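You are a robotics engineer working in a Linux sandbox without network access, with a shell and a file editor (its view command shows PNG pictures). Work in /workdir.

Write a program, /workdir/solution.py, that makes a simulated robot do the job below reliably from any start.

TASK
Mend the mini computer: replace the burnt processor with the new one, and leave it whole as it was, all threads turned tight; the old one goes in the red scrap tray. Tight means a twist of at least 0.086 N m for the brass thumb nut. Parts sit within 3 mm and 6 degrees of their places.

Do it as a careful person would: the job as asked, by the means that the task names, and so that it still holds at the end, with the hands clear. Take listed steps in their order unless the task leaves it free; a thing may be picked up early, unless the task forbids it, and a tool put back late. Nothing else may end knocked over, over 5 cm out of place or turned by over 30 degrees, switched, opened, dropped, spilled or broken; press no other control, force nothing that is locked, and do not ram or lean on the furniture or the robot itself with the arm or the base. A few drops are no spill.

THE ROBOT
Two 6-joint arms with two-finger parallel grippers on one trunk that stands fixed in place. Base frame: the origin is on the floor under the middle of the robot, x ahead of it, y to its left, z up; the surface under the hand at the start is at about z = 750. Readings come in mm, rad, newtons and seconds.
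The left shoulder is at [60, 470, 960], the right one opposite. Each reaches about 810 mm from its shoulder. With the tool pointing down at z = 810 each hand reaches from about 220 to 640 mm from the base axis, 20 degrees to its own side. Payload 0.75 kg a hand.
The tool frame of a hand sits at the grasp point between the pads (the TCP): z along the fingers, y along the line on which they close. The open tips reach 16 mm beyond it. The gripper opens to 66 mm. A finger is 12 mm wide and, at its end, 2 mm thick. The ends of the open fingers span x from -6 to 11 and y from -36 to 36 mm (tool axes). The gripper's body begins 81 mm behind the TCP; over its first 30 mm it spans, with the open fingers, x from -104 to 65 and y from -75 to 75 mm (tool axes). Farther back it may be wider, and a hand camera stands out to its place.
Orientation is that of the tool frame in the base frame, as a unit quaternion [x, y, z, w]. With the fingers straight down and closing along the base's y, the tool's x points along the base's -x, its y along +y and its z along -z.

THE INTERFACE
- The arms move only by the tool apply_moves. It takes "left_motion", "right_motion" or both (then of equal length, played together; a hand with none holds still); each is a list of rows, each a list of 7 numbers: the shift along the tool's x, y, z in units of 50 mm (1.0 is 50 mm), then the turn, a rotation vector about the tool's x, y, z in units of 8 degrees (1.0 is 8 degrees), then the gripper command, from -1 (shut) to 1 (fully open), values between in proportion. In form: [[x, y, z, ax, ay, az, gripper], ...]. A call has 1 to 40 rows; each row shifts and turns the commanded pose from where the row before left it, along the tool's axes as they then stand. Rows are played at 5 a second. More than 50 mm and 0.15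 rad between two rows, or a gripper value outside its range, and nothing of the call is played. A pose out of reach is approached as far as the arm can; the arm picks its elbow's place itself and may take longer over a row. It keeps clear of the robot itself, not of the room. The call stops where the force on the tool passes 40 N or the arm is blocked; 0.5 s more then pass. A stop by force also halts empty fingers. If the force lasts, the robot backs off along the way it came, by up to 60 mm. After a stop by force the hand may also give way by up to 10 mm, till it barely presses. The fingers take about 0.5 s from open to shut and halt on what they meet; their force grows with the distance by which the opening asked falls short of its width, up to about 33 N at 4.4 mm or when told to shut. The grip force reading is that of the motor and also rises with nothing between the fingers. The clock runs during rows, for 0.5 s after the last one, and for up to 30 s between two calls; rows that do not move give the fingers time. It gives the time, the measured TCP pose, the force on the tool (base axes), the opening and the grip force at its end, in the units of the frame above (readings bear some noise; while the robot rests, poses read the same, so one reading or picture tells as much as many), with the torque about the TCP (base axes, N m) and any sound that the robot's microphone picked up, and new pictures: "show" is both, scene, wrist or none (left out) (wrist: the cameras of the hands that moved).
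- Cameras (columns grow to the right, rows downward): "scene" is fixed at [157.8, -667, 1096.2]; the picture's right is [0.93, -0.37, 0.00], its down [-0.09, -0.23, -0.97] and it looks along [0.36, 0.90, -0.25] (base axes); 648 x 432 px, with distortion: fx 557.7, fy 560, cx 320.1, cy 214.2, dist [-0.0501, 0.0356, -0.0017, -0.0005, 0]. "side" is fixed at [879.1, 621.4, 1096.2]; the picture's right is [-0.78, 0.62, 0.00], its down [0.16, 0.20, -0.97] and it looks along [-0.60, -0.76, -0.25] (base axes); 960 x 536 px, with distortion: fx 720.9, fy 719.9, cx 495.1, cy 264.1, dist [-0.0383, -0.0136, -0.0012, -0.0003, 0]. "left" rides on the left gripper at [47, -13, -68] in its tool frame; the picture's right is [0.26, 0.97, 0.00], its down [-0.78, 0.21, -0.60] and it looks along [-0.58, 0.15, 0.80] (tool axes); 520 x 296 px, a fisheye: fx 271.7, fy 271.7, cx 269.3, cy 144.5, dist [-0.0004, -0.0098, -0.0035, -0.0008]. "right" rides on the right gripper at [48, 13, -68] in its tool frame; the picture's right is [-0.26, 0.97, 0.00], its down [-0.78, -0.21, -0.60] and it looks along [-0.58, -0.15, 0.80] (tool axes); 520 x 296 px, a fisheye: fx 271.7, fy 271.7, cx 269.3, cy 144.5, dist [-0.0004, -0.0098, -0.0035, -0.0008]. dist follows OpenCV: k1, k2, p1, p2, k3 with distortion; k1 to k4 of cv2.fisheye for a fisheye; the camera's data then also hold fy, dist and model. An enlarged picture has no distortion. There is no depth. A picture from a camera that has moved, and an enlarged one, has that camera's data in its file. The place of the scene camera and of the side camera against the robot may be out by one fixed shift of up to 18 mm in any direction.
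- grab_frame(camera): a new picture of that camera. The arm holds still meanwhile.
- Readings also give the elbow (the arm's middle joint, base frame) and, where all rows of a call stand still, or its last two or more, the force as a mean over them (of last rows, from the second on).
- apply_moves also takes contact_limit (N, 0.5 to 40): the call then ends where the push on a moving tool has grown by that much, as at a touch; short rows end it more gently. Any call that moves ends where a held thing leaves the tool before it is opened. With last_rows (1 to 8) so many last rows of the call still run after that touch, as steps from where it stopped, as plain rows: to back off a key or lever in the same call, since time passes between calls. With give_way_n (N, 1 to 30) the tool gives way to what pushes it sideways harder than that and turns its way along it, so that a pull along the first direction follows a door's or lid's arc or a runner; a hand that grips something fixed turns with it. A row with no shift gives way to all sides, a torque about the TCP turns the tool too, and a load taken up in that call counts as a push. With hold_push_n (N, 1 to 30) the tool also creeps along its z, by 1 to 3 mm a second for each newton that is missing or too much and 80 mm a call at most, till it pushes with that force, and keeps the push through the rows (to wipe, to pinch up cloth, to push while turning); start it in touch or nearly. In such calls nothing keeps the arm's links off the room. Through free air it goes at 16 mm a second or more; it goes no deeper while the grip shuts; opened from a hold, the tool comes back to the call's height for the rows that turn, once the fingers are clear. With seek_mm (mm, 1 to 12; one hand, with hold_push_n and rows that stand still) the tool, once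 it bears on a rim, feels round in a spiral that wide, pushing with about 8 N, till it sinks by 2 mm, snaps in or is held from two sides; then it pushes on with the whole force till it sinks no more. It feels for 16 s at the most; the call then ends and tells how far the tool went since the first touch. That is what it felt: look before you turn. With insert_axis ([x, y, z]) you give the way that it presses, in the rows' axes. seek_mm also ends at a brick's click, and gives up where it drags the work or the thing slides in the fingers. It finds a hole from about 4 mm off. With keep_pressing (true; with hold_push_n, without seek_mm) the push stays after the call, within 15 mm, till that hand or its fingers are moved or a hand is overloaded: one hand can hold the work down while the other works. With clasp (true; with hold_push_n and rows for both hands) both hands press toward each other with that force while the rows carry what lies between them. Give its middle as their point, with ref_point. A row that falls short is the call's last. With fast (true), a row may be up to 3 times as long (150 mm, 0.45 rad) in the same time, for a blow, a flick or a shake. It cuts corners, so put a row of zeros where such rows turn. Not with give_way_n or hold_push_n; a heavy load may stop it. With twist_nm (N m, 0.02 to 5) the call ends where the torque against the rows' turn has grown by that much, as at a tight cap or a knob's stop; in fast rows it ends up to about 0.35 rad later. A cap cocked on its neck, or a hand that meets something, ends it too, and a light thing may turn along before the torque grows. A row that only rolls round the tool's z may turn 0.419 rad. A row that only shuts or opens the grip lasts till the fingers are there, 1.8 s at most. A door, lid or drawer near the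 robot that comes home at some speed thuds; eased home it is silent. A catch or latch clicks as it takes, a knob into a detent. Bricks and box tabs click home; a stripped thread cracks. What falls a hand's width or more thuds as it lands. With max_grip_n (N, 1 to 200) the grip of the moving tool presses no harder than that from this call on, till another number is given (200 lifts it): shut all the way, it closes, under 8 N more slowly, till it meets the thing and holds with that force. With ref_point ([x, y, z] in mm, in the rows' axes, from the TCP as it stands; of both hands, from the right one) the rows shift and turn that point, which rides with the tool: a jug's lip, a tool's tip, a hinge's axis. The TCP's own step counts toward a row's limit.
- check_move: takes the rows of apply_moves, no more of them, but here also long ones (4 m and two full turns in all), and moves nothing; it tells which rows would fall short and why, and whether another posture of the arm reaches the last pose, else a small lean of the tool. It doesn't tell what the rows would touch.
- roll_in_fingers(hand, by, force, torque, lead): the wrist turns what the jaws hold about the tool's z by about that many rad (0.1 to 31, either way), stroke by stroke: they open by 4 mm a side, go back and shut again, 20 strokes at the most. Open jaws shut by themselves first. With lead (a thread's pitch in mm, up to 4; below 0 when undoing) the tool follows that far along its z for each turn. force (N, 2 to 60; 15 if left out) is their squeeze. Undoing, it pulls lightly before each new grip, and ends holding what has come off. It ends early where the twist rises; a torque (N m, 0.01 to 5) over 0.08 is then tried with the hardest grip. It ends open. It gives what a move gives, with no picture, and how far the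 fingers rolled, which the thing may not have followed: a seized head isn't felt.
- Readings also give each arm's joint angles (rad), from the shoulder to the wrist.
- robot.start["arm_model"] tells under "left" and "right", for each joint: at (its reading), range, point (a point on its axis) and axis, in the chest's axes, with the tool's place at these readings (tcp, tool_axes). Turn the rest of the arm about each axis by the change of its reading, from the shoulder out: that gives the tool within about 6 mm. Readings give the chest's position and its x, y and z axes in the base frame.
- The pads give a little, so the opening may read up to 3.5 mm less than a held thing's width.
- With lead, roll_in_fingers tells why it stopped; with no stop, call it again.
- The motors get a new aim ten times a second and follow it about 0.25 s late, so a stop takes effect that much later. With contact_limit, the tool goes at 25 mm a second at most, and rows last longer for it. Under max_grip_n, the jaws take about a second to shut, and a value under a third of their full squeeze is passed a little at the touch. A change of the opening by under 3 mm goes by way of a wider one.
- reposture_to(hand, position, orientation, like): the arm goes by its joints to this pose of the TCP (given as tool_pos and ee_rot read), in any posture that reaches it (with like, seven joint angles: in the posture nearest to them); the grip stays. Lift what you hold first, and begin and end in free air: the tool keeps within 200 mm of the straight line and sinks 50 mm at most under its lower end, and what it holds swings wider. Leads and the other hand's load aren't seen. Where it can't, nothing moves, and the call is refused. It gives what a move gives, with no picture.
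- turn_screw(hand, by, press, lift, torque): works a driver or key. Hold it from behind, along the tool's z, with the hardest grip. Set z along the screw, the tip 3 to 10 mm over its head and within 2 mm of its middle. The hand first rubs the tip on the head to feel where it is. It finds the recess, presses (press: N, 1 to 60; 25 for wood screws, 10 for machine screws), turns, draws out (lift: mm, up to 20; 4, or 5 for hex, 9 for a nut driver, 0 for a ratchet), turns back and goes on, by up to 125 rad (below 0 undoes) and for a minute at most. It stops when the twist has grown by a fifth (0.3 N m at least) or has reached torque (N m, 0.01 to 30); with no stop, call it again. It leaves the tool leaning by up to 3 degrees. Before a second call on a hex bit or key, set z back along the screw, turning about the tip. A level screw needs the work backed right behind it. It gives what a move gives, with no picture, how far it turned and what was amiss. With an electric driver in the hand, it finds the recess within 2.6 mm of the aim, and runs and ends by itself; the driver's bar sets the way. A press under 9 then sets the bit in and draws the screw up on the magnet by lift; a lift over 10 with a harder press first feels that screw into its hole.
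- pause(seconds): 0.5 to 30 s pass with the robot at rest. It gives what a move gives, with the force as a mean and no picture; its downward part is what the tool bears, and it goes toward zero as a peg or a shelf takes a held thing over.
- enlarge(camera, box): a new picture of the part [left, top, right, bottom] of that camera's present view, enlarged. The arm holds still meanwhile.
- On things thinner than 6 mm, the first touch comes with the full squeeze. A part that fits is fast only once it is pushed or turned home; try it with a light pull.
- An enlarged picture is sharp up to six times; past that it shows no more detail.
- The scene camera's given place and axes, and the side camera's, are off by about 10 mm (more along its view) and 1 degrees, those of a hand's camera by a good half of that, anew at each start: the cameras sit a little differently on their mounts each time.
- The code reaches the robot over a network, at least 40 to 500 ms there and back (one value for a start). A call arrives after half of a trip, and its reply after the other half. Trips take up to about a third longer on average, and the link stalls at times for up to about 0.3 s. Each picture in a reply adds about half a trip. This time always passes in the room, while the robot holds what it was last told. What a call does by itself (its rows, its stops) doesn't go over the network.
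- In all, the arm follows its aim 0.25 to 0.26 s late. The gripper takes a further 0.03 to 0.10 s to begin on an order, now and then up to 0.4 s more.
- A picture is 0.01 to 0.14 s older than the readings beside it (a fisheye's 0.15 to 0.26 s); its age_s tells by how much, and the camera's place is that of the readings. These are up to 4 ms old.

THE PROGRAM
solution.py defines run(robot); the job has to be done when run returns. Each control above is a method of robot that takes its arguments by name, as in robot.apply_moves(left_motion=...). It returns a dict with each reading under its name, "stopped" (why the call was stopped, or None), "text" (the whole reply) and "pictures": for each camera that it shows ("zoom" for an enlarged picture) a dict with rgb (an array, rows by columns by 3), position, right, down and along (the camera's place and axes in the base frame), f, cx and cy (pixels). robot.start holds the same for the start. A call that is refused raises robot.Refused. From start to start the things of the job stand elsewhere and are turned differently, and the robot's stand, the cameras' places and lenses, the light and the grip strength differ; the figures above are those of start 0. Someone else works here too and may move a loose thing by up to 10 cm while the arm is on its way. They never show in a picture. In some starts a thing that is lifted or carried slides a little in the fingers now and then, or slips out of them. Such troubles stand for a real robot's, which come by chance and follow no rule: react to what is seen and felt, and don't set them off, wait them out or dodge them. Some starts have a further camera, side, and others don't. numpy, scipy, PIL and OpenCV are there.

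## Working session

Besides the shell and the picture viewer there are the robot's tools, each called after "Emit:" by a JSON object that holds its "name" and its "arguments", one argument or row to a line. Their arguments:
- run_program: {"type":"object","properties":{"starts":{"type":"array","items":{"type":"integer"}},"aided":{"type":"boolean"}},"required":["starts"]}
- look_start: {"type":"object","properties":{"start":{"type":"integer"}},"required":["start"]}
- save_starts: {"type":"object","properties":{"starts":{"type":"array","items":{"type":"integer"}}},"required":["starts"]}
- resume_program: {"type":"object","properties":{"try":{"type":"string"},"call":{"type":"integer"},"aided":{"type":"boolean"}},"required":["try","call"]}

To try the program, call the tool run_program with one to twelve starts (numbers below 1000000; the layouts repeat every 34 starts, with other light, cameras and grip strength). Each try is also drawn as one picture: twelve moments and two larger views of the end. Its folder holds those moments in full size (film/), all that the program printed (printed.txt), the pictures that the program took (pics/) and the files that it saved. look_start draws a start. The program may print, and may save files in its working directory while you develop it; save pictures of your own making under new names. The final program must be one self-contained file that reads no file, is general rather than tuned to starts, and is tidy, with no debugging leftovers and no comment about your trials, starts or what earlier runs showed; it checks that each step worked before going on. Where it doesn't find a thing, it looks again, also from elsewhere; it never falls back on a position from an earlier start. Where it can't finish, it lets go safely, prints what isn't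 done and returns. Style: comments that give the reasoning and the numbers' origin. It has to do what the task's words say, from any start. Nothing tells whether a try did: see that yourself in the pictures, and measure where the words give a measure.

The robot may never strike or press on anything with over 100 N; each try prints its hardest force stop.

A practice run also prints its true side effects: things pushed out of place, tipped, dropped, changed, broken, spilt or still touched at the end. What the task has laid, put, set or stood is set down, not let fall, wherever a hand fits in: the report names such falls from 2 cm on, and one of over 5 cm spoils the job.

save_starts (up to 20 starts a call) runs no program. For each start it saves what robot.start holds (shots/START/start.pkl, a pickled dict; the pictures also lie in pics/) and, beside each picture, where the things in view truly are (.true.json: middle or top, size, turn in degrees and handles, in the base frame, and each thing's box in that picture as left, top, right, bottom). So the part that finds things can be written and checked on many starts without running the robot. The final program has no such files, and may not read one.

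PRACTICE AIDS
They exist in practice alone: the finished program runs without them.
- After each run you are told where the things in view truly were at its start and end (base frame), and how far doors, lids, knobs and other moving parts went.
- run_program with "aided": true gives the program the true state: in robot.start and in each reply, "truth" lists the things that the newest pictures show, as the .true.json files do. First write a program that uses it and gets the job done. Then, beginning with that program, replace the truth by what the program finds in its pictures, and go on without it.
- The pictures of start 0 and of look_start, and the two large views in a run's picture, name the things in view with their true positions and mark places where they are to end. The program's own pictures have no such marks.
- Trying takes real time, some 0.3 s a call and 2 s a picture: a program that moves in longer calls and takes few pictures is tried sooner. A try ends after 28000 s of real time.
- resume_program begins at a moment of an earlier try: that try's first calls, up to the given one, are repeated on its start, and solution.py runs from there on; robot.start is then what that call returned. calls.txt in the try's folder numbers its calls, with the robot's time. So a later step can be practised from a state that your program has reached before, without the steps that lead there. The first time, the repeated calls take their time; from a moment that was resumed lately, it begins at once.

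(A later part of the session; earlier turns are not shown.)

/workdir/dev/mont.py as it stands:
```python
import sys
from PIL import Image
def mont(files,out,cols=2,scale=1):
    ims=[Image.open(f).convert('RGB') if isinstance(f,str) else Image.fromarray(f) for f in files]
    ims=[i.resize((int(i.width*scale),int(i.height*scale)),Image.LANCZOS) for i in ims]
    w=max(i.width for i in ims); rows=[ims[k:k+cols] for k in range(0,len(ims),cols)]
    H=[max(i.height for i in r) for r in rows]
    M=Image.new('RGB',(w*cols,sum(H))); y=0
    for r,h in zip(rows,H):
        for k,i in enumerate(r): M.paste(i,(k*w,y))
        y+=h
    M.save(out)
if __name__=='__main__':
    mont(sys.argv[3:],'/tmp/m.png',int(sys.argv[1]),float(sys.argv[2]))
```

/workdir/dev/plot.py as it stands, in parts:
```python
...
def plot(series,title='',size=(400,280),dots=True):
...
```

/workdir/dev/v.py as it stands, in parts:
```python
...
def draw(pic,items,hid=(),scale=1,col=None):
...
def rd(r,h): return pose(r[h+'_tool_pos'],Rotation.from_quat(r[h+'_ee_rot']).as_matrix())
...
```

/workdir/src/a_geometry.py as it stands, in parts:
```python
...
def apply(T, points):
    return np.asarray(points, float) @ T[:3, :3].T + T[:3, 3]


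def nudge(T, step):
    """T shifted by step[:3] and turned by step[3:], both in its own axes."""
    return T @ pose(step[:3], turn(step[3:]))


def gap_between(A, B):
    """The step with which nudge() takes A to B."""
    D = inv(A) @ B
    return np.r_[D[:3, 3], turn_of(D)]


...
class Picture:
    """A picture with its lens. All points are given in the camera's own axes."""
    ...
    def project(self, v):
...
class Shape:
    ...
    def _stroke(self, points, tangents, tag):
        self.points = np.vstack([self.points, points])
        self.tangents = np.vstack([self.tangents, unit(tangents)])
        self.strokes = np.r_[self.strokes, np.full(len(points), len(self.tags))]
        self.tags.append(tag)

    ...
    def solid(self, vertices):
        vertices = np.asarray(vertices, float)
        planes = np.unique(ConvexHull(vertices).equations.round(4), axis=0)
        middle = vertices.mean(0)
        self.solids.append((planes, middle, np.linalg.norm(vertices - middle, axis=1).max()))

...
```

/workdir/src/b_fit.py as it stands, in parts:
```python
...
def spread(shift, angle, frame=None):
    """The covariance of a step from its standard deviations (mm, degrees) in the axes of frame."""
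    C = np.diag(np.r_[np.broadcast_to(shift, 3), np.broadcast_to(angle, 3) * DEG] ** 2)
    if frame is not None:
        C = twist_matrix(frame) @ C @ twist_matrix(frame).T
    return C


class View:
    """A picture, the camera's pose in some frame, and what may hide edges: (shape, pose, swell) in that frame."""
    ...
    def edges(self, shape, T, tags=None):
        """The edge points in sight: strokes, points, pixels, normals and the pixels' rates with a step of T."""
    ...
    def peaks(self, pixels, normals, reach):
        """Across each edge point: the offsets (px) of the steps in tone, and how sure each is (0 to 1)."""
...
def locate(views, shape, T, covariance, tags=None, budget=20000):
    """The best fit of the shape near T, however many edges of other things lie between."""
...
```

```bash
cd /workdir && cat > /tmp/f4.py <<'E'
import sys; sys.path.insert(0,'/workdir/dev')
from v import *
def fingers(gap,p):
    f=Shape(1.0)
    for s in(-1,1):
        def at(d,near,outer):
            return np.array([p['xc']+(p['w']/2+p['near']*d if near else -p['w']/2-p['far']*d), s*(gap/2+p['g']+(p['t']+p['outy']*d if outer else p['iny']*d)),16-d])
        f.solid([at(d,n,o) for d in(0,55) for n in(0,1) for o in(0,1)])
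        def ln(a,b,tag,n): f._stroke(a+np.outer((np.arange(n)+.5)/n,b-a),np.tile(b-a,(n,1)),tag)
        ln(at(0,0,0),at(0,1,0),'tip',10); ln(at(0,0,0),at(50,0,0),'far',40); ln(at(0,1,1),at(36,1,1),'out',36);ln(at(0,1,0),at(30,1,0),'near',30)
        H=np.array([p['xc']+p['xh'],s*(gap/2+p['g']+p['iny']*p['dh']-1e-2),16-p['dh']])
        ln(H,H+25*np.array([p['near'],s*p['iny'],-1]),'hole',25); ln(H,H+25*np.array([-p['far'],s*p['iny'],-1]),'hole',25)
    return f
par=dict(xc=3.4,w=10,g=0,t=1.56,near=.185,far=.374,outy=.458,iny=.107,xh=-1.67,dh=17.5)
if __name__=='__main__':
  res={}; ims=[]
  for st in (33,4,13):
    L=pickle.load(open(f'/workdir/runs/008_start{st}/log.pkl','rb'))
    for h in('left','right'):
        F=[e for e in L if e['tag']=='finger@'+h]
        for k,e in enumerate(F):
            pic=Picture(e['pic']); C0=inv(rd(e['r'],h))@pic.told_pose; sh=fingers(e['r'][h+'_finger_gap'],par)
            t=time.time(); fit=locate([View(pic,C0)],sh,np.eye(4),spread([6,6,11],.7,C0)); C=inv(fit.T)@C0; g=gap_between(C0,C)
            print(st,h,e['r'][h+'_finger_gap'],'%.2f'%fit.score,fit.count,g[:3],g[3:]/DEG,'tip in cam',apply(inv(C),[0,0,16]),'%.1fs'%(time.time()-t))
            res[st,h,k]=(e,C)
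            if k==1: ims.append(draw(pic,[(sh,inv(C))]))
  pickle.dump(res,open('/tmp/fing.pkl','wb')); mont(ims,'/tmp/m.png',3,1)
E
python /tmp/f4.py; python - <<'E'
import pickle
s=pickle.load(open('/workdir/shots/0/start.pkl','rb')); print(s['arm_model']['left']); print(s.keys())
E
```

```text
33 left 65.7 0.77 317 [-3.84  1.08 -6.09] [ 0.63 -0.55  0.31] tip in cam [  4.01 -11.18 103.11] 0.9s
33 left 32.9 0.80 332 [-3.04  1.38 -6.88] [ 0.67 -0.62  0.54] tip in cam [  3.99 -11.35 103.97] 0.6s
33 left 9.7 0.83 233 [-2.78  0.85 -4.82] [ 0.58 -0.68  0.47] tip in cam [  3.87 -10.91 101.84] 0.3s
33 left 33.0 0.81 215 [-3.46  1.56 -6.85] [ 0.79 -0.43  0.32] tip in cam [  4.05 -11.3  104.04] 0.9s
33 right 66.0 0.75 237 [ 1.17 -1.33 12.64] [ 0.33 -0.15 -0.  ] tip in cam [-0.86 -8.92 83.43] 0.8s
33 right 32.7 0.85 323 [ 1.2  -1.54 12.99] [ 0.28 -0.13 -0.  ] tip in cam [-0.85 -8.84 83.06] 0.8s
33 right 9.8 0.86 332 [ 1.72 -2.05 12.08] [-0.1  -0.55  0.15] tip in cam [-0.86 -9.09 84.05] 0.4s
33 right 32.9 0.92 103 [ 0.66 -1.63 12.64] [ 0.15 -0.08  0.13] tip in cam [-0.81 -8.92 83.57] 0.9s
4 left 65.7 0.74 191 [ 3.13  3.84 19.  ] [0.32 0.23 0.52] tip in cam [ -3.44 -14.6   78.49] 0.8s
4 left 33.3 0.73 319 [ 3.42  4.46 17.69] [0.47 0.05 0.45] tip in cam [ -3.54 -14.99  79.85] 0.8s
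4 left 10.1 0.74 327 [ 3.09  4.37 16.25] [0.31 0.05 0.43] tip in cam [ -3.58 -15.36  81.01] 0.4s
4 left 33.0 0.89 88 [ 3.01  3.78 18.11] [0.24 0.23 0.56] tip in cam [ -3.46 -14.72  79.23] 0.8s
4 right 66.0 0.79 305 [ 3.72 -2.81  0.88] [ 0.61 -0.27 -0.48] tip in cam [-3.8  -7.15 95.69] 0.8s
4 right 33.1 0.84 331 [ 3.77 -2.27  0.13] [ 0.53 -0.1  -0.48] tip in cam [-3.82 -7.22 96.3 ] 0.7s
4 right 10.1 0.91 232 [ 3.84 -2.65 -0.43] [ 0.39 -0.21 -0.38] tip in cam [-3.78 -7.27 96.82] 0.3s
4 right 33.2 0.85 166 [ 3.78 -2.34 -0.3 ] [ 0.66 -0.16 -0.35] tip in cam [-3.76 -7.23 96.57] 0.9s
13 left 65.9 0.72 311 [-0.86  3.35 -1.81] [-0.07  0.43 -0.1 ] tip in cam [  0.53 -14.75  98.43] 0.8s
13 left 32.9 0.83 332 [-0.92  3.14 -2.13] [-0.14  0.37 -0.07] tip in cam [  0.51 -14.77  98.64] 0.6s
13 left 10.0 0.80 332 [-1.61  2.85 -3.77] [-0.49  0.79 -0.19] tip in cam [  0.5  -15.16 100.13] 0.4s
13 left 32.9 0.86 202 [-1.15  3.6  -2.2 ] [ 0.14  0.47 -0.13] tip in cam [  0.57 -14.75  98.69] 0.9s
13 right 66.1 0.82 316 [ 6.61  2.38 -6.37] [-0.02  0.83 -0.29] tip in cam [ -7.94 -12.94 103.39] 0.7s
13 right 32.7 0.85 332 [ 6.62  2.19 -5.72] [-0.04  0.76 -0.39] tip in cam [ -7.8  -12.73 102.63] 0.8s
13 right 10.4 0.87 232 [ 7.31  2.12 -8.7 ] [-0.39  0.4   0.05] tip in cam [ -7.96 -13.33 105.6 ] 0.4s
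13 right 32.9 0.85 182 [ 6.68  2.03 -6.39] [-0.2   0.73 -0.34] tip in cam [ -7.83 -12.93 103.3 ] 0.9s
{'at': [0.61034, 0.20769, 0.0, 1.42349, -0.00087, 1.52716, 0.6065], 'range': [[-3.05433, 3.05433], [-1.81514, 1.22173], [0.0, 0.0], [0.03491, 3.10669], [-3.05433, 3.05433], [-1.8326, 2.19911], [-3.05433, 3.05433]], 'point': [[60.0, 470.0, -48.0], [60.0, 470.0, 0.0], [60.0, 470.0, 0.0], [158.4, 401.2, 281.3], [322.0, 286.7, 269.2], [403.8, 229.5, 263.2], [402.5, 230.6, 158.4]], 'axis': [[0.0, 0.0, -1.0], [0.5731, 0.8195, 0.0], [0.0, 0.0, 0.0], [0.5731, 0.8195, 0.0], [-0.818, 0.572, 0.0604], [0.5731, 0.8195, 0.0009], [0.0131, -0.0103, 0.9999]], 'slides': [False, False, False, False, False, False, False], 'tcp': [401.3, 231.6, 63.4], 'tool_axes': [[-0.9999, 0.003, 0.0124], [0.0031, 0.9999, 0.0103], [-0.0123, 0.0103, -0.9999]]}
dict_keys(['stopped', 'text', 'time_s', 'left_tool_pos', 'left_ee_rot', 'left_force', 'left_torque', 'left_finger_gap', 'left_grasp_force', 'left_joint angles', 'left_elbow', 'right_tool_pos', 'right_ee_rot', 'right_force', 'right_torque', 'right_finger_gap', 'right_grasp_force', 'right_joint angles', 'right_elbow', 'chest position', 'chest axes', 'pictures', 'arm_model'])
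```

View /tmp/m.png

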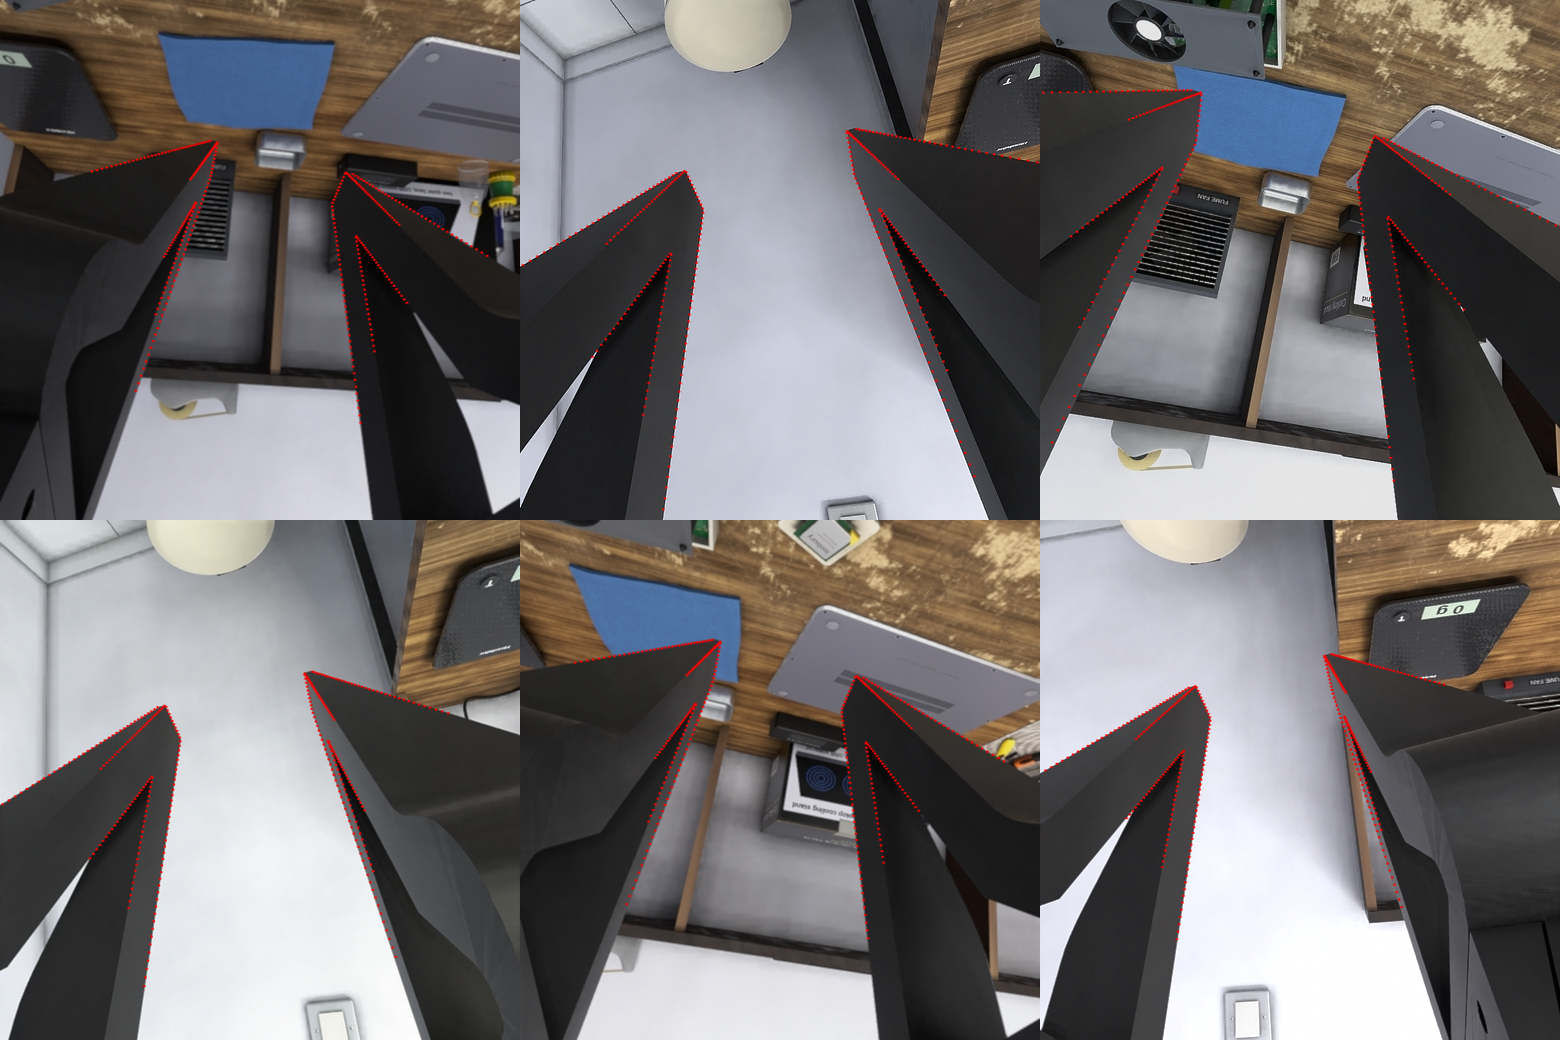

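```bash
cd /workdir && cat /tmp/t3.py | head -60; cat > /tmp/f5.py <<'E'
import sys; sys.path.insert(0,'/workdir/dev'); sys.path.insert(0,'/tmp')
from f4 import *
from scipy.optimize import least_squares
from scipy.spatial import cKDTree
res=pickle.load(open('/tmp/fing.pkl','rb'))
keys=sorted({k[:2] for k in res}); 
for mode in('read','cmd'):
  p=dict(par); free=[k for k in p if k!='xc']
  cams={k:res[k+(1,)][1] for k in keys}
  for it,win in enumerate((2.5,1.5,1.2)):
    M=[]
    for k in res:
        e,_=res[k]; pic=Picture(e['pic']); gap=e['r'][k[1]+'_finger_gap'] if mode=='read' else (66,33,9.9,33)[k[2]]
        sh=fingers(gap,p); v=View(pic,cams[k[:2]]); st,P,u,n,rate,sc=v.edges(sh,np.eye(4)); off,sure=v.peaks(u,n,6)
        w=sure*np.exp(-.5*(off/win)**2); j=w.argmax(1); a=np.arange(len(j)); ok=(w[a,j]>.4)&~np.isin(np.array(sh.tags)[st],['near'])
        M.append((k,pic,gap,cKDTree(sh.points).query(P[ok])[1],(u+n*off[a,j][:,None])[ok],n[ok],np.array(sh.tags)[st][ok]))
    told={k:inv(rd(res[k+(1,)][0]['r'],k[1]))@Picture(res[k+(1,)][0]['pic']).told_pose for k in keys}
    def f(x):
        q=dict(p); q.update(zip(free,x)); r=[]; cache={}
        for k,pic,gap,idx,u,n,_ in M:
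            C=nudge(cams[k[:2]],x[len(free)+6*keys.index(k[:2]):][:6])
            if gap not in cache: cache[gap]=fingers(gap,q).points
            r.append(((pic.project(apply(inv(C),cache[gap][idx]))-u)*n).sum(1))
        for i,k in enumerate(keys): r.append(gap_between(told[k],nudge(cams[k],x[len(free)+6*i:][:6]))[3:]/(.5*DEG))
        return np.concatenate(r)
    r=least_squares(f,np.r_[[p[k] for k in free],np.zeros(6*len(keys))],x_scale='jac',loss='soft_l1',f_scale=.3,max_nfev=6)
    p.update(zip(free,r.x)); cams={k:nudge(cams[k],r.x[len(free)+6*i:][:6]) for i,k in enumerate(keys)}
  print(mode,r.cost,r.fun.std(),{k:round(float(v),3) for k,v in p.items()})
  for k in keys: g=gap_between(told[k],cams[k]); print(k,g[:3],g[3:]/DEG)
  pickle.dump((p,cams),open(f'/tmp/fcal_{mode}.pkl','wb'))
E
time python /tmp/f5.py
```

```text
import sys; sys.path.insert(0,'/workdir/dev')
from v import *
import lib
from scipy.optimize import least_squares
D=pickle.load(open('/tmp/kin.pkl','rb'))
for st,(C,data) in D.items():
    K=lib.Kin(pickle.load(open(f'/workdir/shots/{st}/start.pkl','rb')),'left')
    data=[d for d in data if d[3]>.7]
    pre=[]
    for r,told,Tco,sc,cov in data:
        T=rd(r,'left'); q,_=K.ik(T,np.array(r['left_joint angles'])[K.k]); F,J=K.fk(q,True)
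        # gravity lever of the wrist+hand on each joint
        _,Jw=K.fk(q,True); lever=np.array([J[2,j]+np.cross(J[3:,j],-130*F[:3,2])[2] for j in range(6)])/500
        Jm=J.copy(); Jm[:3]/=1000; tau=Jm.T@np.r_[r['left_force'],r['left_torque']]
        pre.append((q,inv(T)@told,Tco,lever,tau))
    def res(x,mode,out=False):
        R=[];Cw=nudge(C,np.r_[x[12:15],0,0,x[15]])
        for q,X,Tco,lever,tau in pre:
            dq=x[:6]+(mode>0)*x[16:22]*lever+(mode>1)*x[22:28]*np.tanh(tau/np.array([.2,1,1,.1,.5,.03]))
            tool=K.fk(q+dq); true=Cw@inv(Tco)@inv(nudge(X,x[6:12]))
            e=gap_between(tool,true); e=np.r_[tool[:3,:3]@e[:3],tool[:3,:3]@e[3:]]
            R.append(e*[1,1,1,1/DEG,1/DEG,1/DEG])
        R=np.array(R)
        if out: return R
        return np.r_[(R/[.5,.5,.5,.15,.15,.15]).ravel(),x/np.r_[[.05]*6,[6]*3,[.015]*3,.3,.3,.3,.005,[.05]*12]]
    for mode in (0,1,2):
        r=least_squares(res,np.zeros(28),args=(mode,),x_scale='jac'); x=r.x; R=res(x,mode,True)
        print(st,mode,'rms',R.std(0),'dq',x[:6]/DEG,'X',x[6:9],x[9:12]/DEG,'\n     k',x[16:22]/DEG,'b',x[22:]/DEG)
read 324.89553658827384 0.5093613005730862 {'xc': 3.4, 'w': 10.007, 'g': -0.086, 't': 1.78, 'near': 0.176, 'far': 0.382, 'outy': 0.441, 'iny': 0.102, 'xh': -1.578, 'dh': 17.683}
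(4, 'left') [ 3.45  5.08 19.03] [ 1.27 -0.06  0.7 ]
(4, 'right') [ 3.87 -0.93  0.94] [ 1.52 -0.21 -0.6 ]
(13, 'left') [-1.16  4.21 -1.42] [ 0.6   0.49 -0.04]
(13, 'right') [ 6.24  3.55 -6.  ] [ 0.72  0.98 -0.49]
(33, 'left') [-3.25  2.72 -5.87] [ 1.6  -0.52  0.54]
(33, 'right') [ 1.51 -0.5  13.07] [ 1.06 -0.36 -0.08]
cmd 205.5589931163341 0.4098675486947806 {'xc': 3.4, 'w': 10.026, 'g': -0.06, 't': 1.724, 'near': 0.149, 'far': 0.413, 'outy': 0.444, 'iny': 0.104, 'xh': -2.034, 'dh': 17.638}
(4, 'left') [ 2.86  7.   19.38] [2.67 0.35 0.87]
(4, 'right') [4.41 1.2  1.32] [ 2.85 -0.51 -0.84]
(13, 'left') [-1.8   6.53 -1.29] [1.96 0.83 0.19]
(13, 'right') [ 7.27  5.96 -5.58] [ 2.13  0.45 -0.69]
(33, 'left') [-3.81  4.94 -5.84] [ 2.83 -0.25  0.75]
(33, 'right') [ 1.94  1.3  13.15] [ 2.32 -0.63 -0.32]
real	0m13.534s
user	0m15.738s
sys	0m0.268s
```

```bash
cd /workdir && python /tmp/t3.py; sed -i "s/for mode in('read','cmd')/for mode in('cmd',)/; s#r.append(gap_between(told\[k\],nudge(cams\[k\],x\[len(free)+6\*i:\]\[:6\]))\[3:\]/(.5\*DEG))#r.append(gap_between(told[k],nudge(cams[k],x[len(free)+6*i:][:6]))[3:]/(.5*DEG))\n        r.append(np.repeat(np.mean(r[-6:],0)*.3,300))#" /tmp/f5.py; python /tmp/f5.py
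```

```text
33 0 rms [0.53 0.67 0.87 0.07 0.09 0.05] dq [ 1.99  1.71 -1.63 -5.98  1.17 -2.83] X [-3.16  0.8  -5.82] [ 0.24 -0.53  0.02] 
     k [0. 0. 0. 0. 0. 0.] b [0. 0. 0. 0. 0. 0.]
33 1 rms [0.49 0.6  0.53 0.12 0.14 0.04] dq [ 1.95  3.07 -1.61 -5.98  0.87 -2.82] X [-3.15  2.07 -7.69] [ 0.18 -0.54  0.05] 
     k [0.   1.19 0.04 1.17 0.58 0.  ] b [0. 0. 0. 0. 0. 0.]
33 2 rms [0.48 0.58 0.55 0.09 0.1  0.05] dq [ 1.96  2.86 -2.45 -5.99  0.77 -2.8 ] X [-3.18  2.16 -7.77] [ 0.2  -0.53  0.03] 
     k [-0.    0.95 -1.54  0.91  0.44  0.  ] b [ 0.01  0.13 -0.17  0.01  0.17 -0.  ]
4 0 rms [1.14 1.76 1.19 0.22 0.19 0.48] dq [ 0.08 -0.6   0.26  0.65 -1.02  1.17] X [ 2.96  1.31 22.92] [0.23 0.03 0.25] 
     k [0. 0. 0. 0. 0. 0.] b [0. 0. 0. 0. 0. 0.]
4 1 rms [1.05 1.47 0.93 0.25 0.23 0.48] dq [ 0.06 -1.26 -3.31  0.63 -0.93  0.99] X [ 2.93  0.47 23.85] [0.31 0.02 0.2 ] 
     k [ 0.   -0.44 -6.6  -4.2  -2.95  0.01] b [0. 0. 0. 0. 0. 0.]
4 2 rms [1.01 1.25 1.   0.17 0.15 0.43] dq [ 0.05  0.33 -1.8   0.67 -1.39  0.86] X [ 3.07  2.22 21.11] [0.25 0.01 0.26] 
     k [ 0.    1.09 -4.45 -0.51 -0.22  0.01] b [ 0.02 -0.32  0.49  0.03 -0.4   0.32]
13 0 rms [0.76 1.36 1.17 0.15 0.11 0.36] dq [ 0.04 -0.64  0.86  1.72 -2.11 -1.06] X [-0.75  1.23  1.19] [-0.59  0.06  0.17] 
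     k [0. 0. 0. 0. 0. 0.] b [0. 0. 0. 0. 0. 0.]
13 1 rms [0.72 1.23 0.88 0.19 0.16 0.36] dq [ 0.02 -1.99 -0.62  1.71 -1.81 -1.07] X [-0.75 -0.24  3.14] [-0.51  0.03  0.16] 
     k [-0.   -1.11 -2.66 -3.88 -1.91 -0.  ] b [0. 0. 0. 0. 0. 0.]
13 2 rms [0.72 1.04 0.89 0.15 0.14 0.35] dq [ 0.01 -1.57  1.41  1.72 -1.74 -1.11] X [-0.62 -0.23  3.01] [-0.52  0.03  0.19] 
     k [ 0.   -0.69  1.06 -3.74 -2.79 -0.  ] b [-0.02 -0.23  0.32  0.04 -0.23 -0.15]
cmd 213.46602356460676 0.35969347871917373 {'xc': 3.4, 'w': 10.008, 'g': -0.067, 't': 1.869, 'near': 0.195, 'far': 0.364, 'outy': 0.444, 'iny': 0.103, 'xh': -1.27, 'dh': 17.724}
(4, 'left') [ 3.67  3.8  18.64] [ 0.28 -0.16  0.48]
(4, 'right') [ 3.44 -2.57  0.76] [ 0.5   0.03 -0.47]
(13, 'left') [-0.78  2.58 -2.06] [-0.41  0.29 -0.2 ]
(13, 'right') [ 6.19  1.88 -6.36] [-0.23  1.   -0.34]
(33, 'left') [-2.69  0.83 -6.56] [ 0.47 -0.83  0.4 ]
(33, 'right') [ 1.2  -2.04 12.61] [-0.06 -0.15  0.07]
```

```bash
cd /workdir
ls runs/007_start0 runs/006_start0 | head -30; head -c 1500 runs/007_start0/printed.txt; echo; head -20 runs/008_start4/calls.txt | cut -c1-300; python - <<'E'
import pickle
L=pickle.load(open('/workdir/runs/008_start4/log.pkl','rb'))
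print(L[3]['r']['text']); print({k:v for k,v in L[3]['pic'].items() if k!='rgb'})
E
```

```text
runs/006_start0:
calls.txt
film
film.png
log.pkl
pics
printed.txt
solution.py

runs/007_start0:
calls.txt
film
film.png
out.pkl
pics
printed.txt
solution.py
 5.2 [418.6, 101.1, 873.8] err [-1.4  1.1  3.8] [ 0.34  0.34 -0.11] F [-9.6, 9.6, -0.2] [0.12, 0.15, 0.01] gap 65.9 0.1 None
 170.1 [329.7, 297.5, 818.3] err [-0.3 -2.5 -1.7] [0.34 0.34 0.11] F [7.0, -4.6, -5.6] [0.17, 0.18, -0.07] gap 65.9 0.1 None
279.7288177013397

1 3.2 s apply_moves
2 7.6 s apply_moves
3 7.7 s enlarge
4 9.6 s apply_moves
5 9.8 s enlarge
6 11.8 s apply_moves
7 11.9 s enlarge
8 14.0 s apply_moves
9 14.2 s enlarge
10 16.2 s apply_moves
11 16.4 s enlarge
12 18.5 s apply_moves
13 18.6 s enlarge
14 20.7 s apply_moves
15 20.8 s enlarge
16 24.3 s apply_moves
17 24.4 s enlarge
18 26.0 s apply_moves
19 26.1 s enlarge
20 28.4 s apply_moves
time_s: 14.0
left_tool_pos: [425.7, 153.3, 900.1]
left_ee_rot: [0.003, 1.0, 0.003, 0.001]
left_force: [1.3, -1.5, 2.5]
left_torque: [0.15, 0.2, -0.02]
left_finger_gap: 65.7
left_grasp_force: 0.1
left_joint angles: [0.717, 0.513, 0.0, 1.37, -0.007, 1.262, 0.71]
left_elbow: [209.0, 339.6, 1191.2]
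right_tool_pos: [329.2, -330.0, 997.8]
right_ee_rot: [0.003, 1.0, 0.004, -0.005]
right_force: [5.5, 3.3, 0.4]
right_torque: [-0.09, -0.05, 0.01]
right_finger_gap: 66.0
right_grasp_force: 0.1
right_joint angles: [0.471, -0.155, 0.0, 1.955, 0.012, 1.347, 0.473]
right_elbow: [71.5, -466.4, 1267.1]
left joints allow a turn about the tool's z of: [3.665, -2.269]
chest position: [0.0, -0.0, 960.1]
chest axes: [[1.0, 0.0, 0.0], [0.0, 1.0, 0.0], [0.0, 0.0, 1.0]]
{'position': array([377.3, 140.5, 968.7]), 'right': array([-0.2496,  0.9683,  0.0073]), 'down': array([0.7769, 0.1957, 0.5984]), 'along': array([ 0.578 ,  0.1551, -0.8012]), 'f': 489.8, 'cx': 265.7, 'cy': 319.9, 'age_s': 0.246}
```

```bash
cd /workdir && cat runs/007_start0/solution.py; cat dev/plot.py; cat > /tmp/j1.py <<'E'
import sys; sys.path.insert(0,'/workdir/dev')
from v import *
import lib
D=pickle.load(open('/workdir/runs/007_start0/out.pkl','rb'))
print(type(D),len(D),D[0] if not isinstance(D,dict) else D.keys())
E
python /tmp/j1.py | cut -c1-1200
```

```text
import sys,os
sys.path.insert(0,'/workdir/dev')
from lib import *
def run(robot):
    d=Dev(robot); t0=time.time()
    h='left'; K=Kin(robot.start,h)
    d.go('right',T_of([330,-330,1000],down(0)))
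    out=[]
    for P in ([420,100,870],[330,300,820]):
        d.go(h,T_of(P,down(0))); d.show(h)
        q0,_=K.ik(d.cmd[h],np.array(d.r[h+'_joint angles'])[K.k])
        for j in range(6):
            amp=[.012,.024,.024,.024,.024,.03][j]
            for a in np.r_[np.linspace(0,1,5)[1:],np.linspace(1,-1,13)[1:],np.linspace(-1,1,13)[1:],0]:
                q=q0.copy(); q[j]+=a*amp
                d.go(h,K.fk(q)); r=d.r
                qm,_=K.ik(read(r,h),q); F,J=K.fk(qm,True); J[:3]/=1000
                out.append(dict(j=j,qc=q,qm=qm,qr=np.array(r[h+'_joint angles'])[K.k],tau=J.T@np.r_[r[h+'_force'],r[h+'_torque']]))
    pickle.dump(out,open('out.pkl','wb')); print(time.time()-t0)
import numpy as np,cv2
COL=[(255,0,0),(0,140,0),(0,0,255),(200,120,0),(160,0,160),(0,160,160),(0,0,0)]
def plot(series,title='',size=(400,280),dots=True):
    W,H=size; im=np.full((H,W,3),255,np.uint8)
    xs=np.concatenate([np.asarray(s[0],float) for s in series]); ys=np.concatenate([np.asarray(s[1],float) for s in series])
    x0,x1,y0,y1=xs.min(),xs.max()+1e-9,ys.min(),ys.max()+1e-9
    f=lambda x,y:(int(45+(x-x0)/(x1-x0)*(W-55)),int(H-20-(y-y0)/(y1-y0)*(H-40)))
    for y in np.linspace(y0,y1,5):
        cv2.line(im,f(x0,y),f(x1,y),(225,)*3); cv2.putText(im,'%.3g'%y,(0,f(x0,y)[1]+4),0,.38,(0,0,0))
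    for x in np.linspace(x0,x1,5):
        cv2.line(im,f(x,y0),f(x,y1),(225,)*3); cv2.putText(im,'%.3g'%x,(f(x,y0)[0]-14,H-5),0,.38,(0,0,0))
    for k,s in enumerate(series):
        p=[f(a,b) for a,b in zip(s[0],s[1])]
        if len(s)<3: 
            for a,b in zip(p,p[1:]): cv2.line(im,a,b,COL[k%7],1,cv2.LINE_AA)
        if dots:
            for a in p: cv2.circle(im,a,2,COL[k%7],-1)
    cv2.putText(im,title,(50,14),0,.45,(0,0,0)); return im
<class 'list'> 348 {'j': 0, 'qc': array([0.8 , 0.66, 1.22, 0.  , 1.26, 0.8 ]), 'qm': array([ 0.8 ,  0.65,  1.21, -0.  ,  1.28,  0.8 ]), 'qr': array([0.8 , 0.65, 1.22, 0.  , 1.28, 0.8 ]), 'tau': array([-0.4 ,  0.66,  2.97, -0.09,  2.35, -0.  ])}
```

```bash
cd /workdir && cat > /tmp/j1.py <<'E'
import sys; sys.path.insert(0,'/workdir/dev')
from v import *
from plot import plot
D=pickle.load(open('/workdir/runs/007_start0/out.pkl','rb'))
ims=[]
for j in range(6):
    ims.append(plot([(np.array([d['qc'][j]-E[0]['qc'][j] for d in E])*1e3,np.array([d['qc'][j]-d['qm'][j] for d in E])*1e3) for E in ([d for d in D[:174] if d['j']==j],[d for d in D[174:] if d['j']==j])],'lag vs cmd j%d'%j,(300,240)))
for j in range(6):
    ims.append(plot([([(d['qc'][j]-d['qm'][j])*1e3 for d in E],[d['tau'][j] for d in E],0) for E in (D[:174],D[174:])],'tau vs lag j%d'%j,(300,240)))
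for j in range(6):
    ims.append(plot([(range(348),[(d['qc'][j]-d['qm'][j])*1e3 for d in D])],'lag vs time j%d'%j,(300,240),False))
mont(ims,'/tmp/m.png',6)
E
python /tmp/j1.py
```

```text
(no output)
```

View /tmp/m.png

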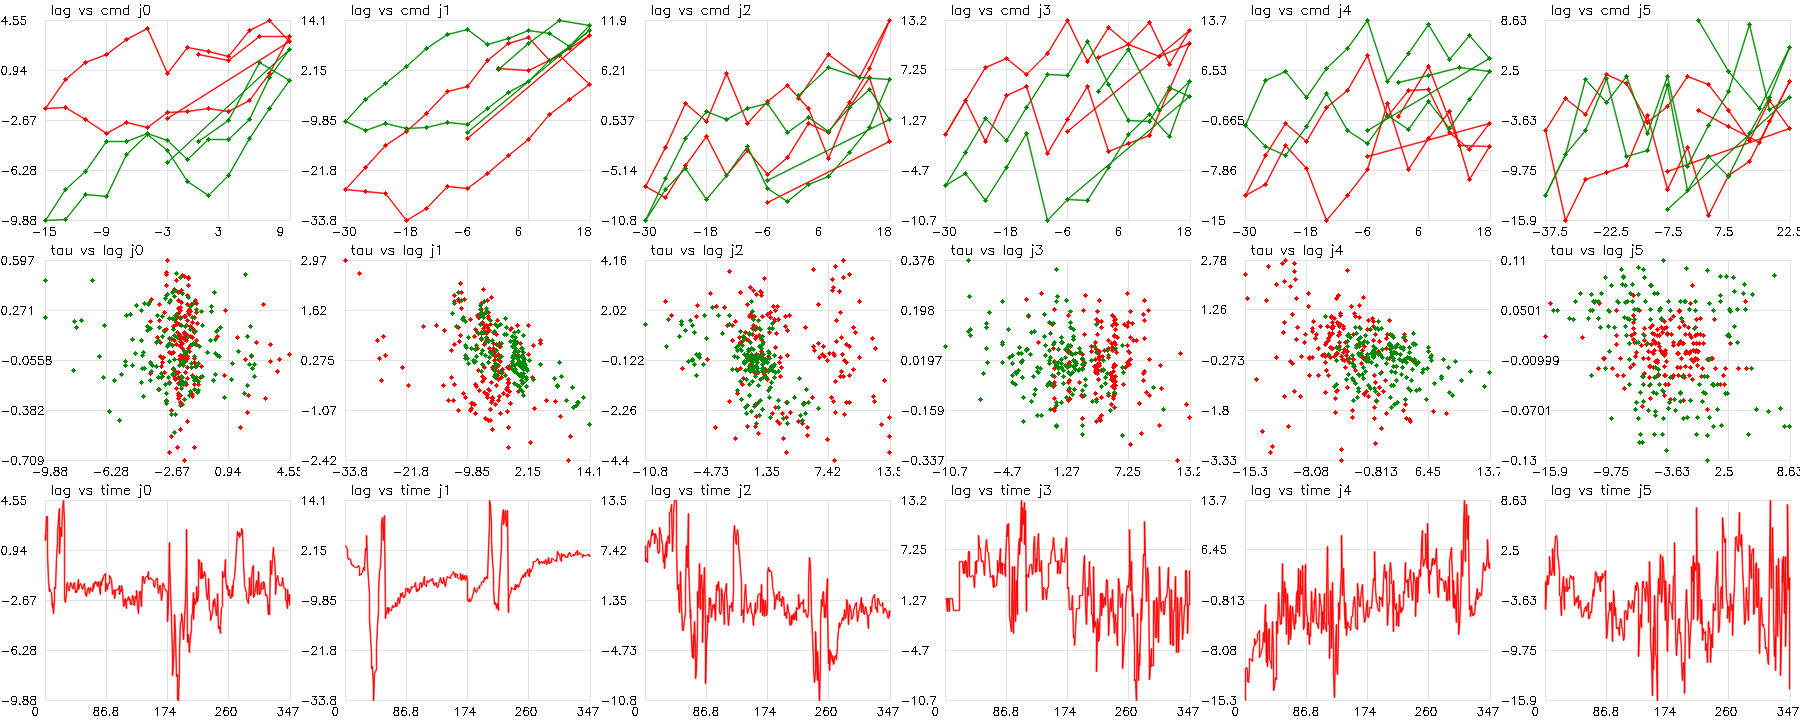

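```bash
cd /workdir && cat dev/reach.py && python dev/reach.py
```

```text
import json,glob,numpy as np
def truth(i):
    T={}
    for f in glob.glob(f'/workdir/shots/{i}/pics/*.true.json'):
        for t in json.load(open(f))['things']:
            if 'centre' in t: T[t['name']]=t
    return T
if __name__=='__main__':
  S={'L':np.array([60,470]),'R':np.array([60,-470])}
  for i in range(34):
    T=truth(i); c=np.array(T['opened mini computer']['centre'][:2]); y=np.radians(T['opened mini computer']['yaw']); u=np.array([np.cos(y),np.sin(y)])
    f=lambda p:'%4d/%4d'%tuple(np.linalg.norm(np.array(p[:2])-S[k]) for k in 'LR')
    n1,n2=c+46*u,c-46*u
    best=lambda p:min(np.linalg.norm(np.array(p[:2])-S[k]) for k in 'LR')
    print('%2d'%i,c,'%4d'%np.degrees(y),'centre',f(c),' nutR',f(n1),' nutL',f(n2),' new',f(T['new processor']['centre']),' tray',f(T['red scrap tray']['centre']), ' best: %d %d %d'%(best(c),best(n1),best(n2)))
 0 [471.  51.]  -78 centre  586/ 663  nutR  626/ 635  nutL  548/ 693  new  410/ 834  tray  777/ 550  best: 586 626 548
 1 [419. -42.] -133 centre  625/ 558  nutR  636/ 512  nutL  617/ 604  new  448/ 709  tray  834/ 456  best: 558 512 604
 2 [469.  30.] -108 centre  600/ 645  nutR  624/ 603  nutL  579/ 689  new  441/ 741  tray  791/ 481  best: 600 603 579
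 3 [452.  75.] -149 centre  556/ 671  nutR  547/ 629  nutL  569/ 713  new  404/ 807  tray  748/ 510  best: 556 547 569
 4 [425. 152.]  -79 centre  484/ 721  nutR  521/ 687  nutL  448/ 756  new  306/ 823  tray  637/ 542  best: 484 521 448
 5 [451. 179.]  -99 centre  487/ 757  nutR  510/ 715  nutL  467/ 800  new  348/ 893  tray  667/ 576  best: 487 510 467
 6 [441.  93.] -103 centre  535/ 679  nutR  561/ 637  nutL  513/ 722  new  371/ 839  tray  707/ 541  best: 535 561 513
 7 [461.  72.]  -98 centre  564/ 674  nutR  593/ 634  nutL  538/ 714  new  475/ 857  tray  777/ 550  best: 564 593 538
 8 [459. -49.]  -64 centre  654/ 580  nutR  699/ 565  nutL  609/ 597  new  491/ 752  tray  860/ 501  best: 580 565 597
 9 [329. 122.]  -91 centre  439/ 650  nutR  476/ 608  nutL  404/ 692  new  462/ 832  tray  680/ 505  best: 439 476 404
10 [333.  13.]  -91 centre  532/ 554  nutR  571/ 514  nutL  493/ 595  new  426/ 733  tray  715/ 455  best: 532 514 493
11 [430.  44.]  -79 centre  564/ 633  nutR  604/ 602  nutL  524/ 665  new  465/ 794  tray  818/ 524  best: 564 602 524
12 [416.  42.]  -59 centre  556/ 623  nutR  602/ 605  nutL  511/ 644  new  470/ 793  tray  748/ 510  best: 556 602 511
13 [374. 102.]  -87 centre  483/ 652  nutR  521/ 613  nutL  448/ 692  new  390/ 820  tray  616/ 520  best: 483 521 448
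14 [470.  63.] -106 centre  577/ 672  nutR  601/ 629  nutL  557/ 715  new  437/ 766  tray  748/ 510  best: 577 601 557
15 [475. -61.]  -96 centre  673/ 582  nutR  707/ 547  nutL  641/ 618  new  460/ 735  tray  860/ 501  best: 582 547 618
16 [426.  27.]  -85 centre  574/ 617  nutR  613/ 583  nutL  537/ 652  new  402/ 761  tray  748/ 510  best: 574 583 537
17 [468. -84.] -108 centre  688/ 561  nutR  715/ 521  nutL  662/ 602  new  451/ 704  tray  834/ 456  best: 561 521 602
18 [505.  96.] -123 centre  581/ 719  nutR  588/ 674  nutL  577/ 765  new  472/ 854  tray  737/ 580  best: 581 588 577
19 [505. -80.]  -58 centre  707/ 591  nutR  753/ 586  nutL  661/ 600  new  527/ 770  tray  860/ 501  best: 591 586 600
20 [479. 132.] -138 centre  538/ 733  nutR  532/ 688  nutL  547/ 778  new  394/ 888  tray  737/ 580  best: 538 532 547
21 [444. 108.] -101 centre  527/ 693  nutR  553/ 651  nutL  504/ 736  new  383/ 889  tray  707/ 541  best: 527 553 504
22 [465.  97.]  -65 centre  550/ 696  nutR  593/ 675  nutL  508/ 720  new  445/ 821  tray  737/ 580  best: 550 593 508
23 [484. 129.]  -61 centre  544/ 733  nutR  586/ 715  nutL  501/ 754  new  392/ 862  tray  737/ 580  best: 544 586 501
24 [393.  19.] -101 centre  560/ 591  nutR  592/ 549  nutL  530/ 634  new  435/ 767  tray  767/ 440  best: 560 549 530
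25 [400. -73.] -115 centre  640/ 522  nutR  666/ 478  nutL  616/ 567  new  487/ 679  tray  811/ 412  best: 522 478 567
26 [399. 137.] -132 centre  475/ 695  nutR  479/ 650  nutL  475/ 740  new  326/ 865  tray  680/ 505  best: 475 479 475
27 [430. 134.]  -85 centre  499/ 708  nutR  534/ 671  nutL  467/ 745  new  420/ 842  tray  680/ 505  best: 499 534 467
28 [450.  44.] -100 centre  577/ 645  nutR  606/ 604  nutL  550/ 686  new  416/ 804  tray  748/ 510  best: 577 604 550
29 [416. 131.]  -84 centre  491/ 698  nutR  527/ 662  nutL  457/ 735  new  273/ 873  tray  637/ 542  best: 491 527 457
30 [468.  41.]  -72 centre  592/ 653  nutR  633/ 629  nutL  550/ 680  new  434/ 809  tray  777/ 550  best: 592 629 550
31 [410. 211.]  -91 centre  435/ 765  nutR  463/ 724  nutL  410/ 807  new  574/ 844  tray  589/ 610  best: 435 463 410
32 [361.  10.] -125 centre  549/ 566  nutR  568/ 520  nutL  534/ 612  new  426/ 733  tray  767/ 440  best: 549 520 534
33 [383. 124.]  -66 centre  473/ 676  nutR  517/ 649  nutL  430/ 705  new  294/ 839  tray  637/ 542  best: 473 517 430
```

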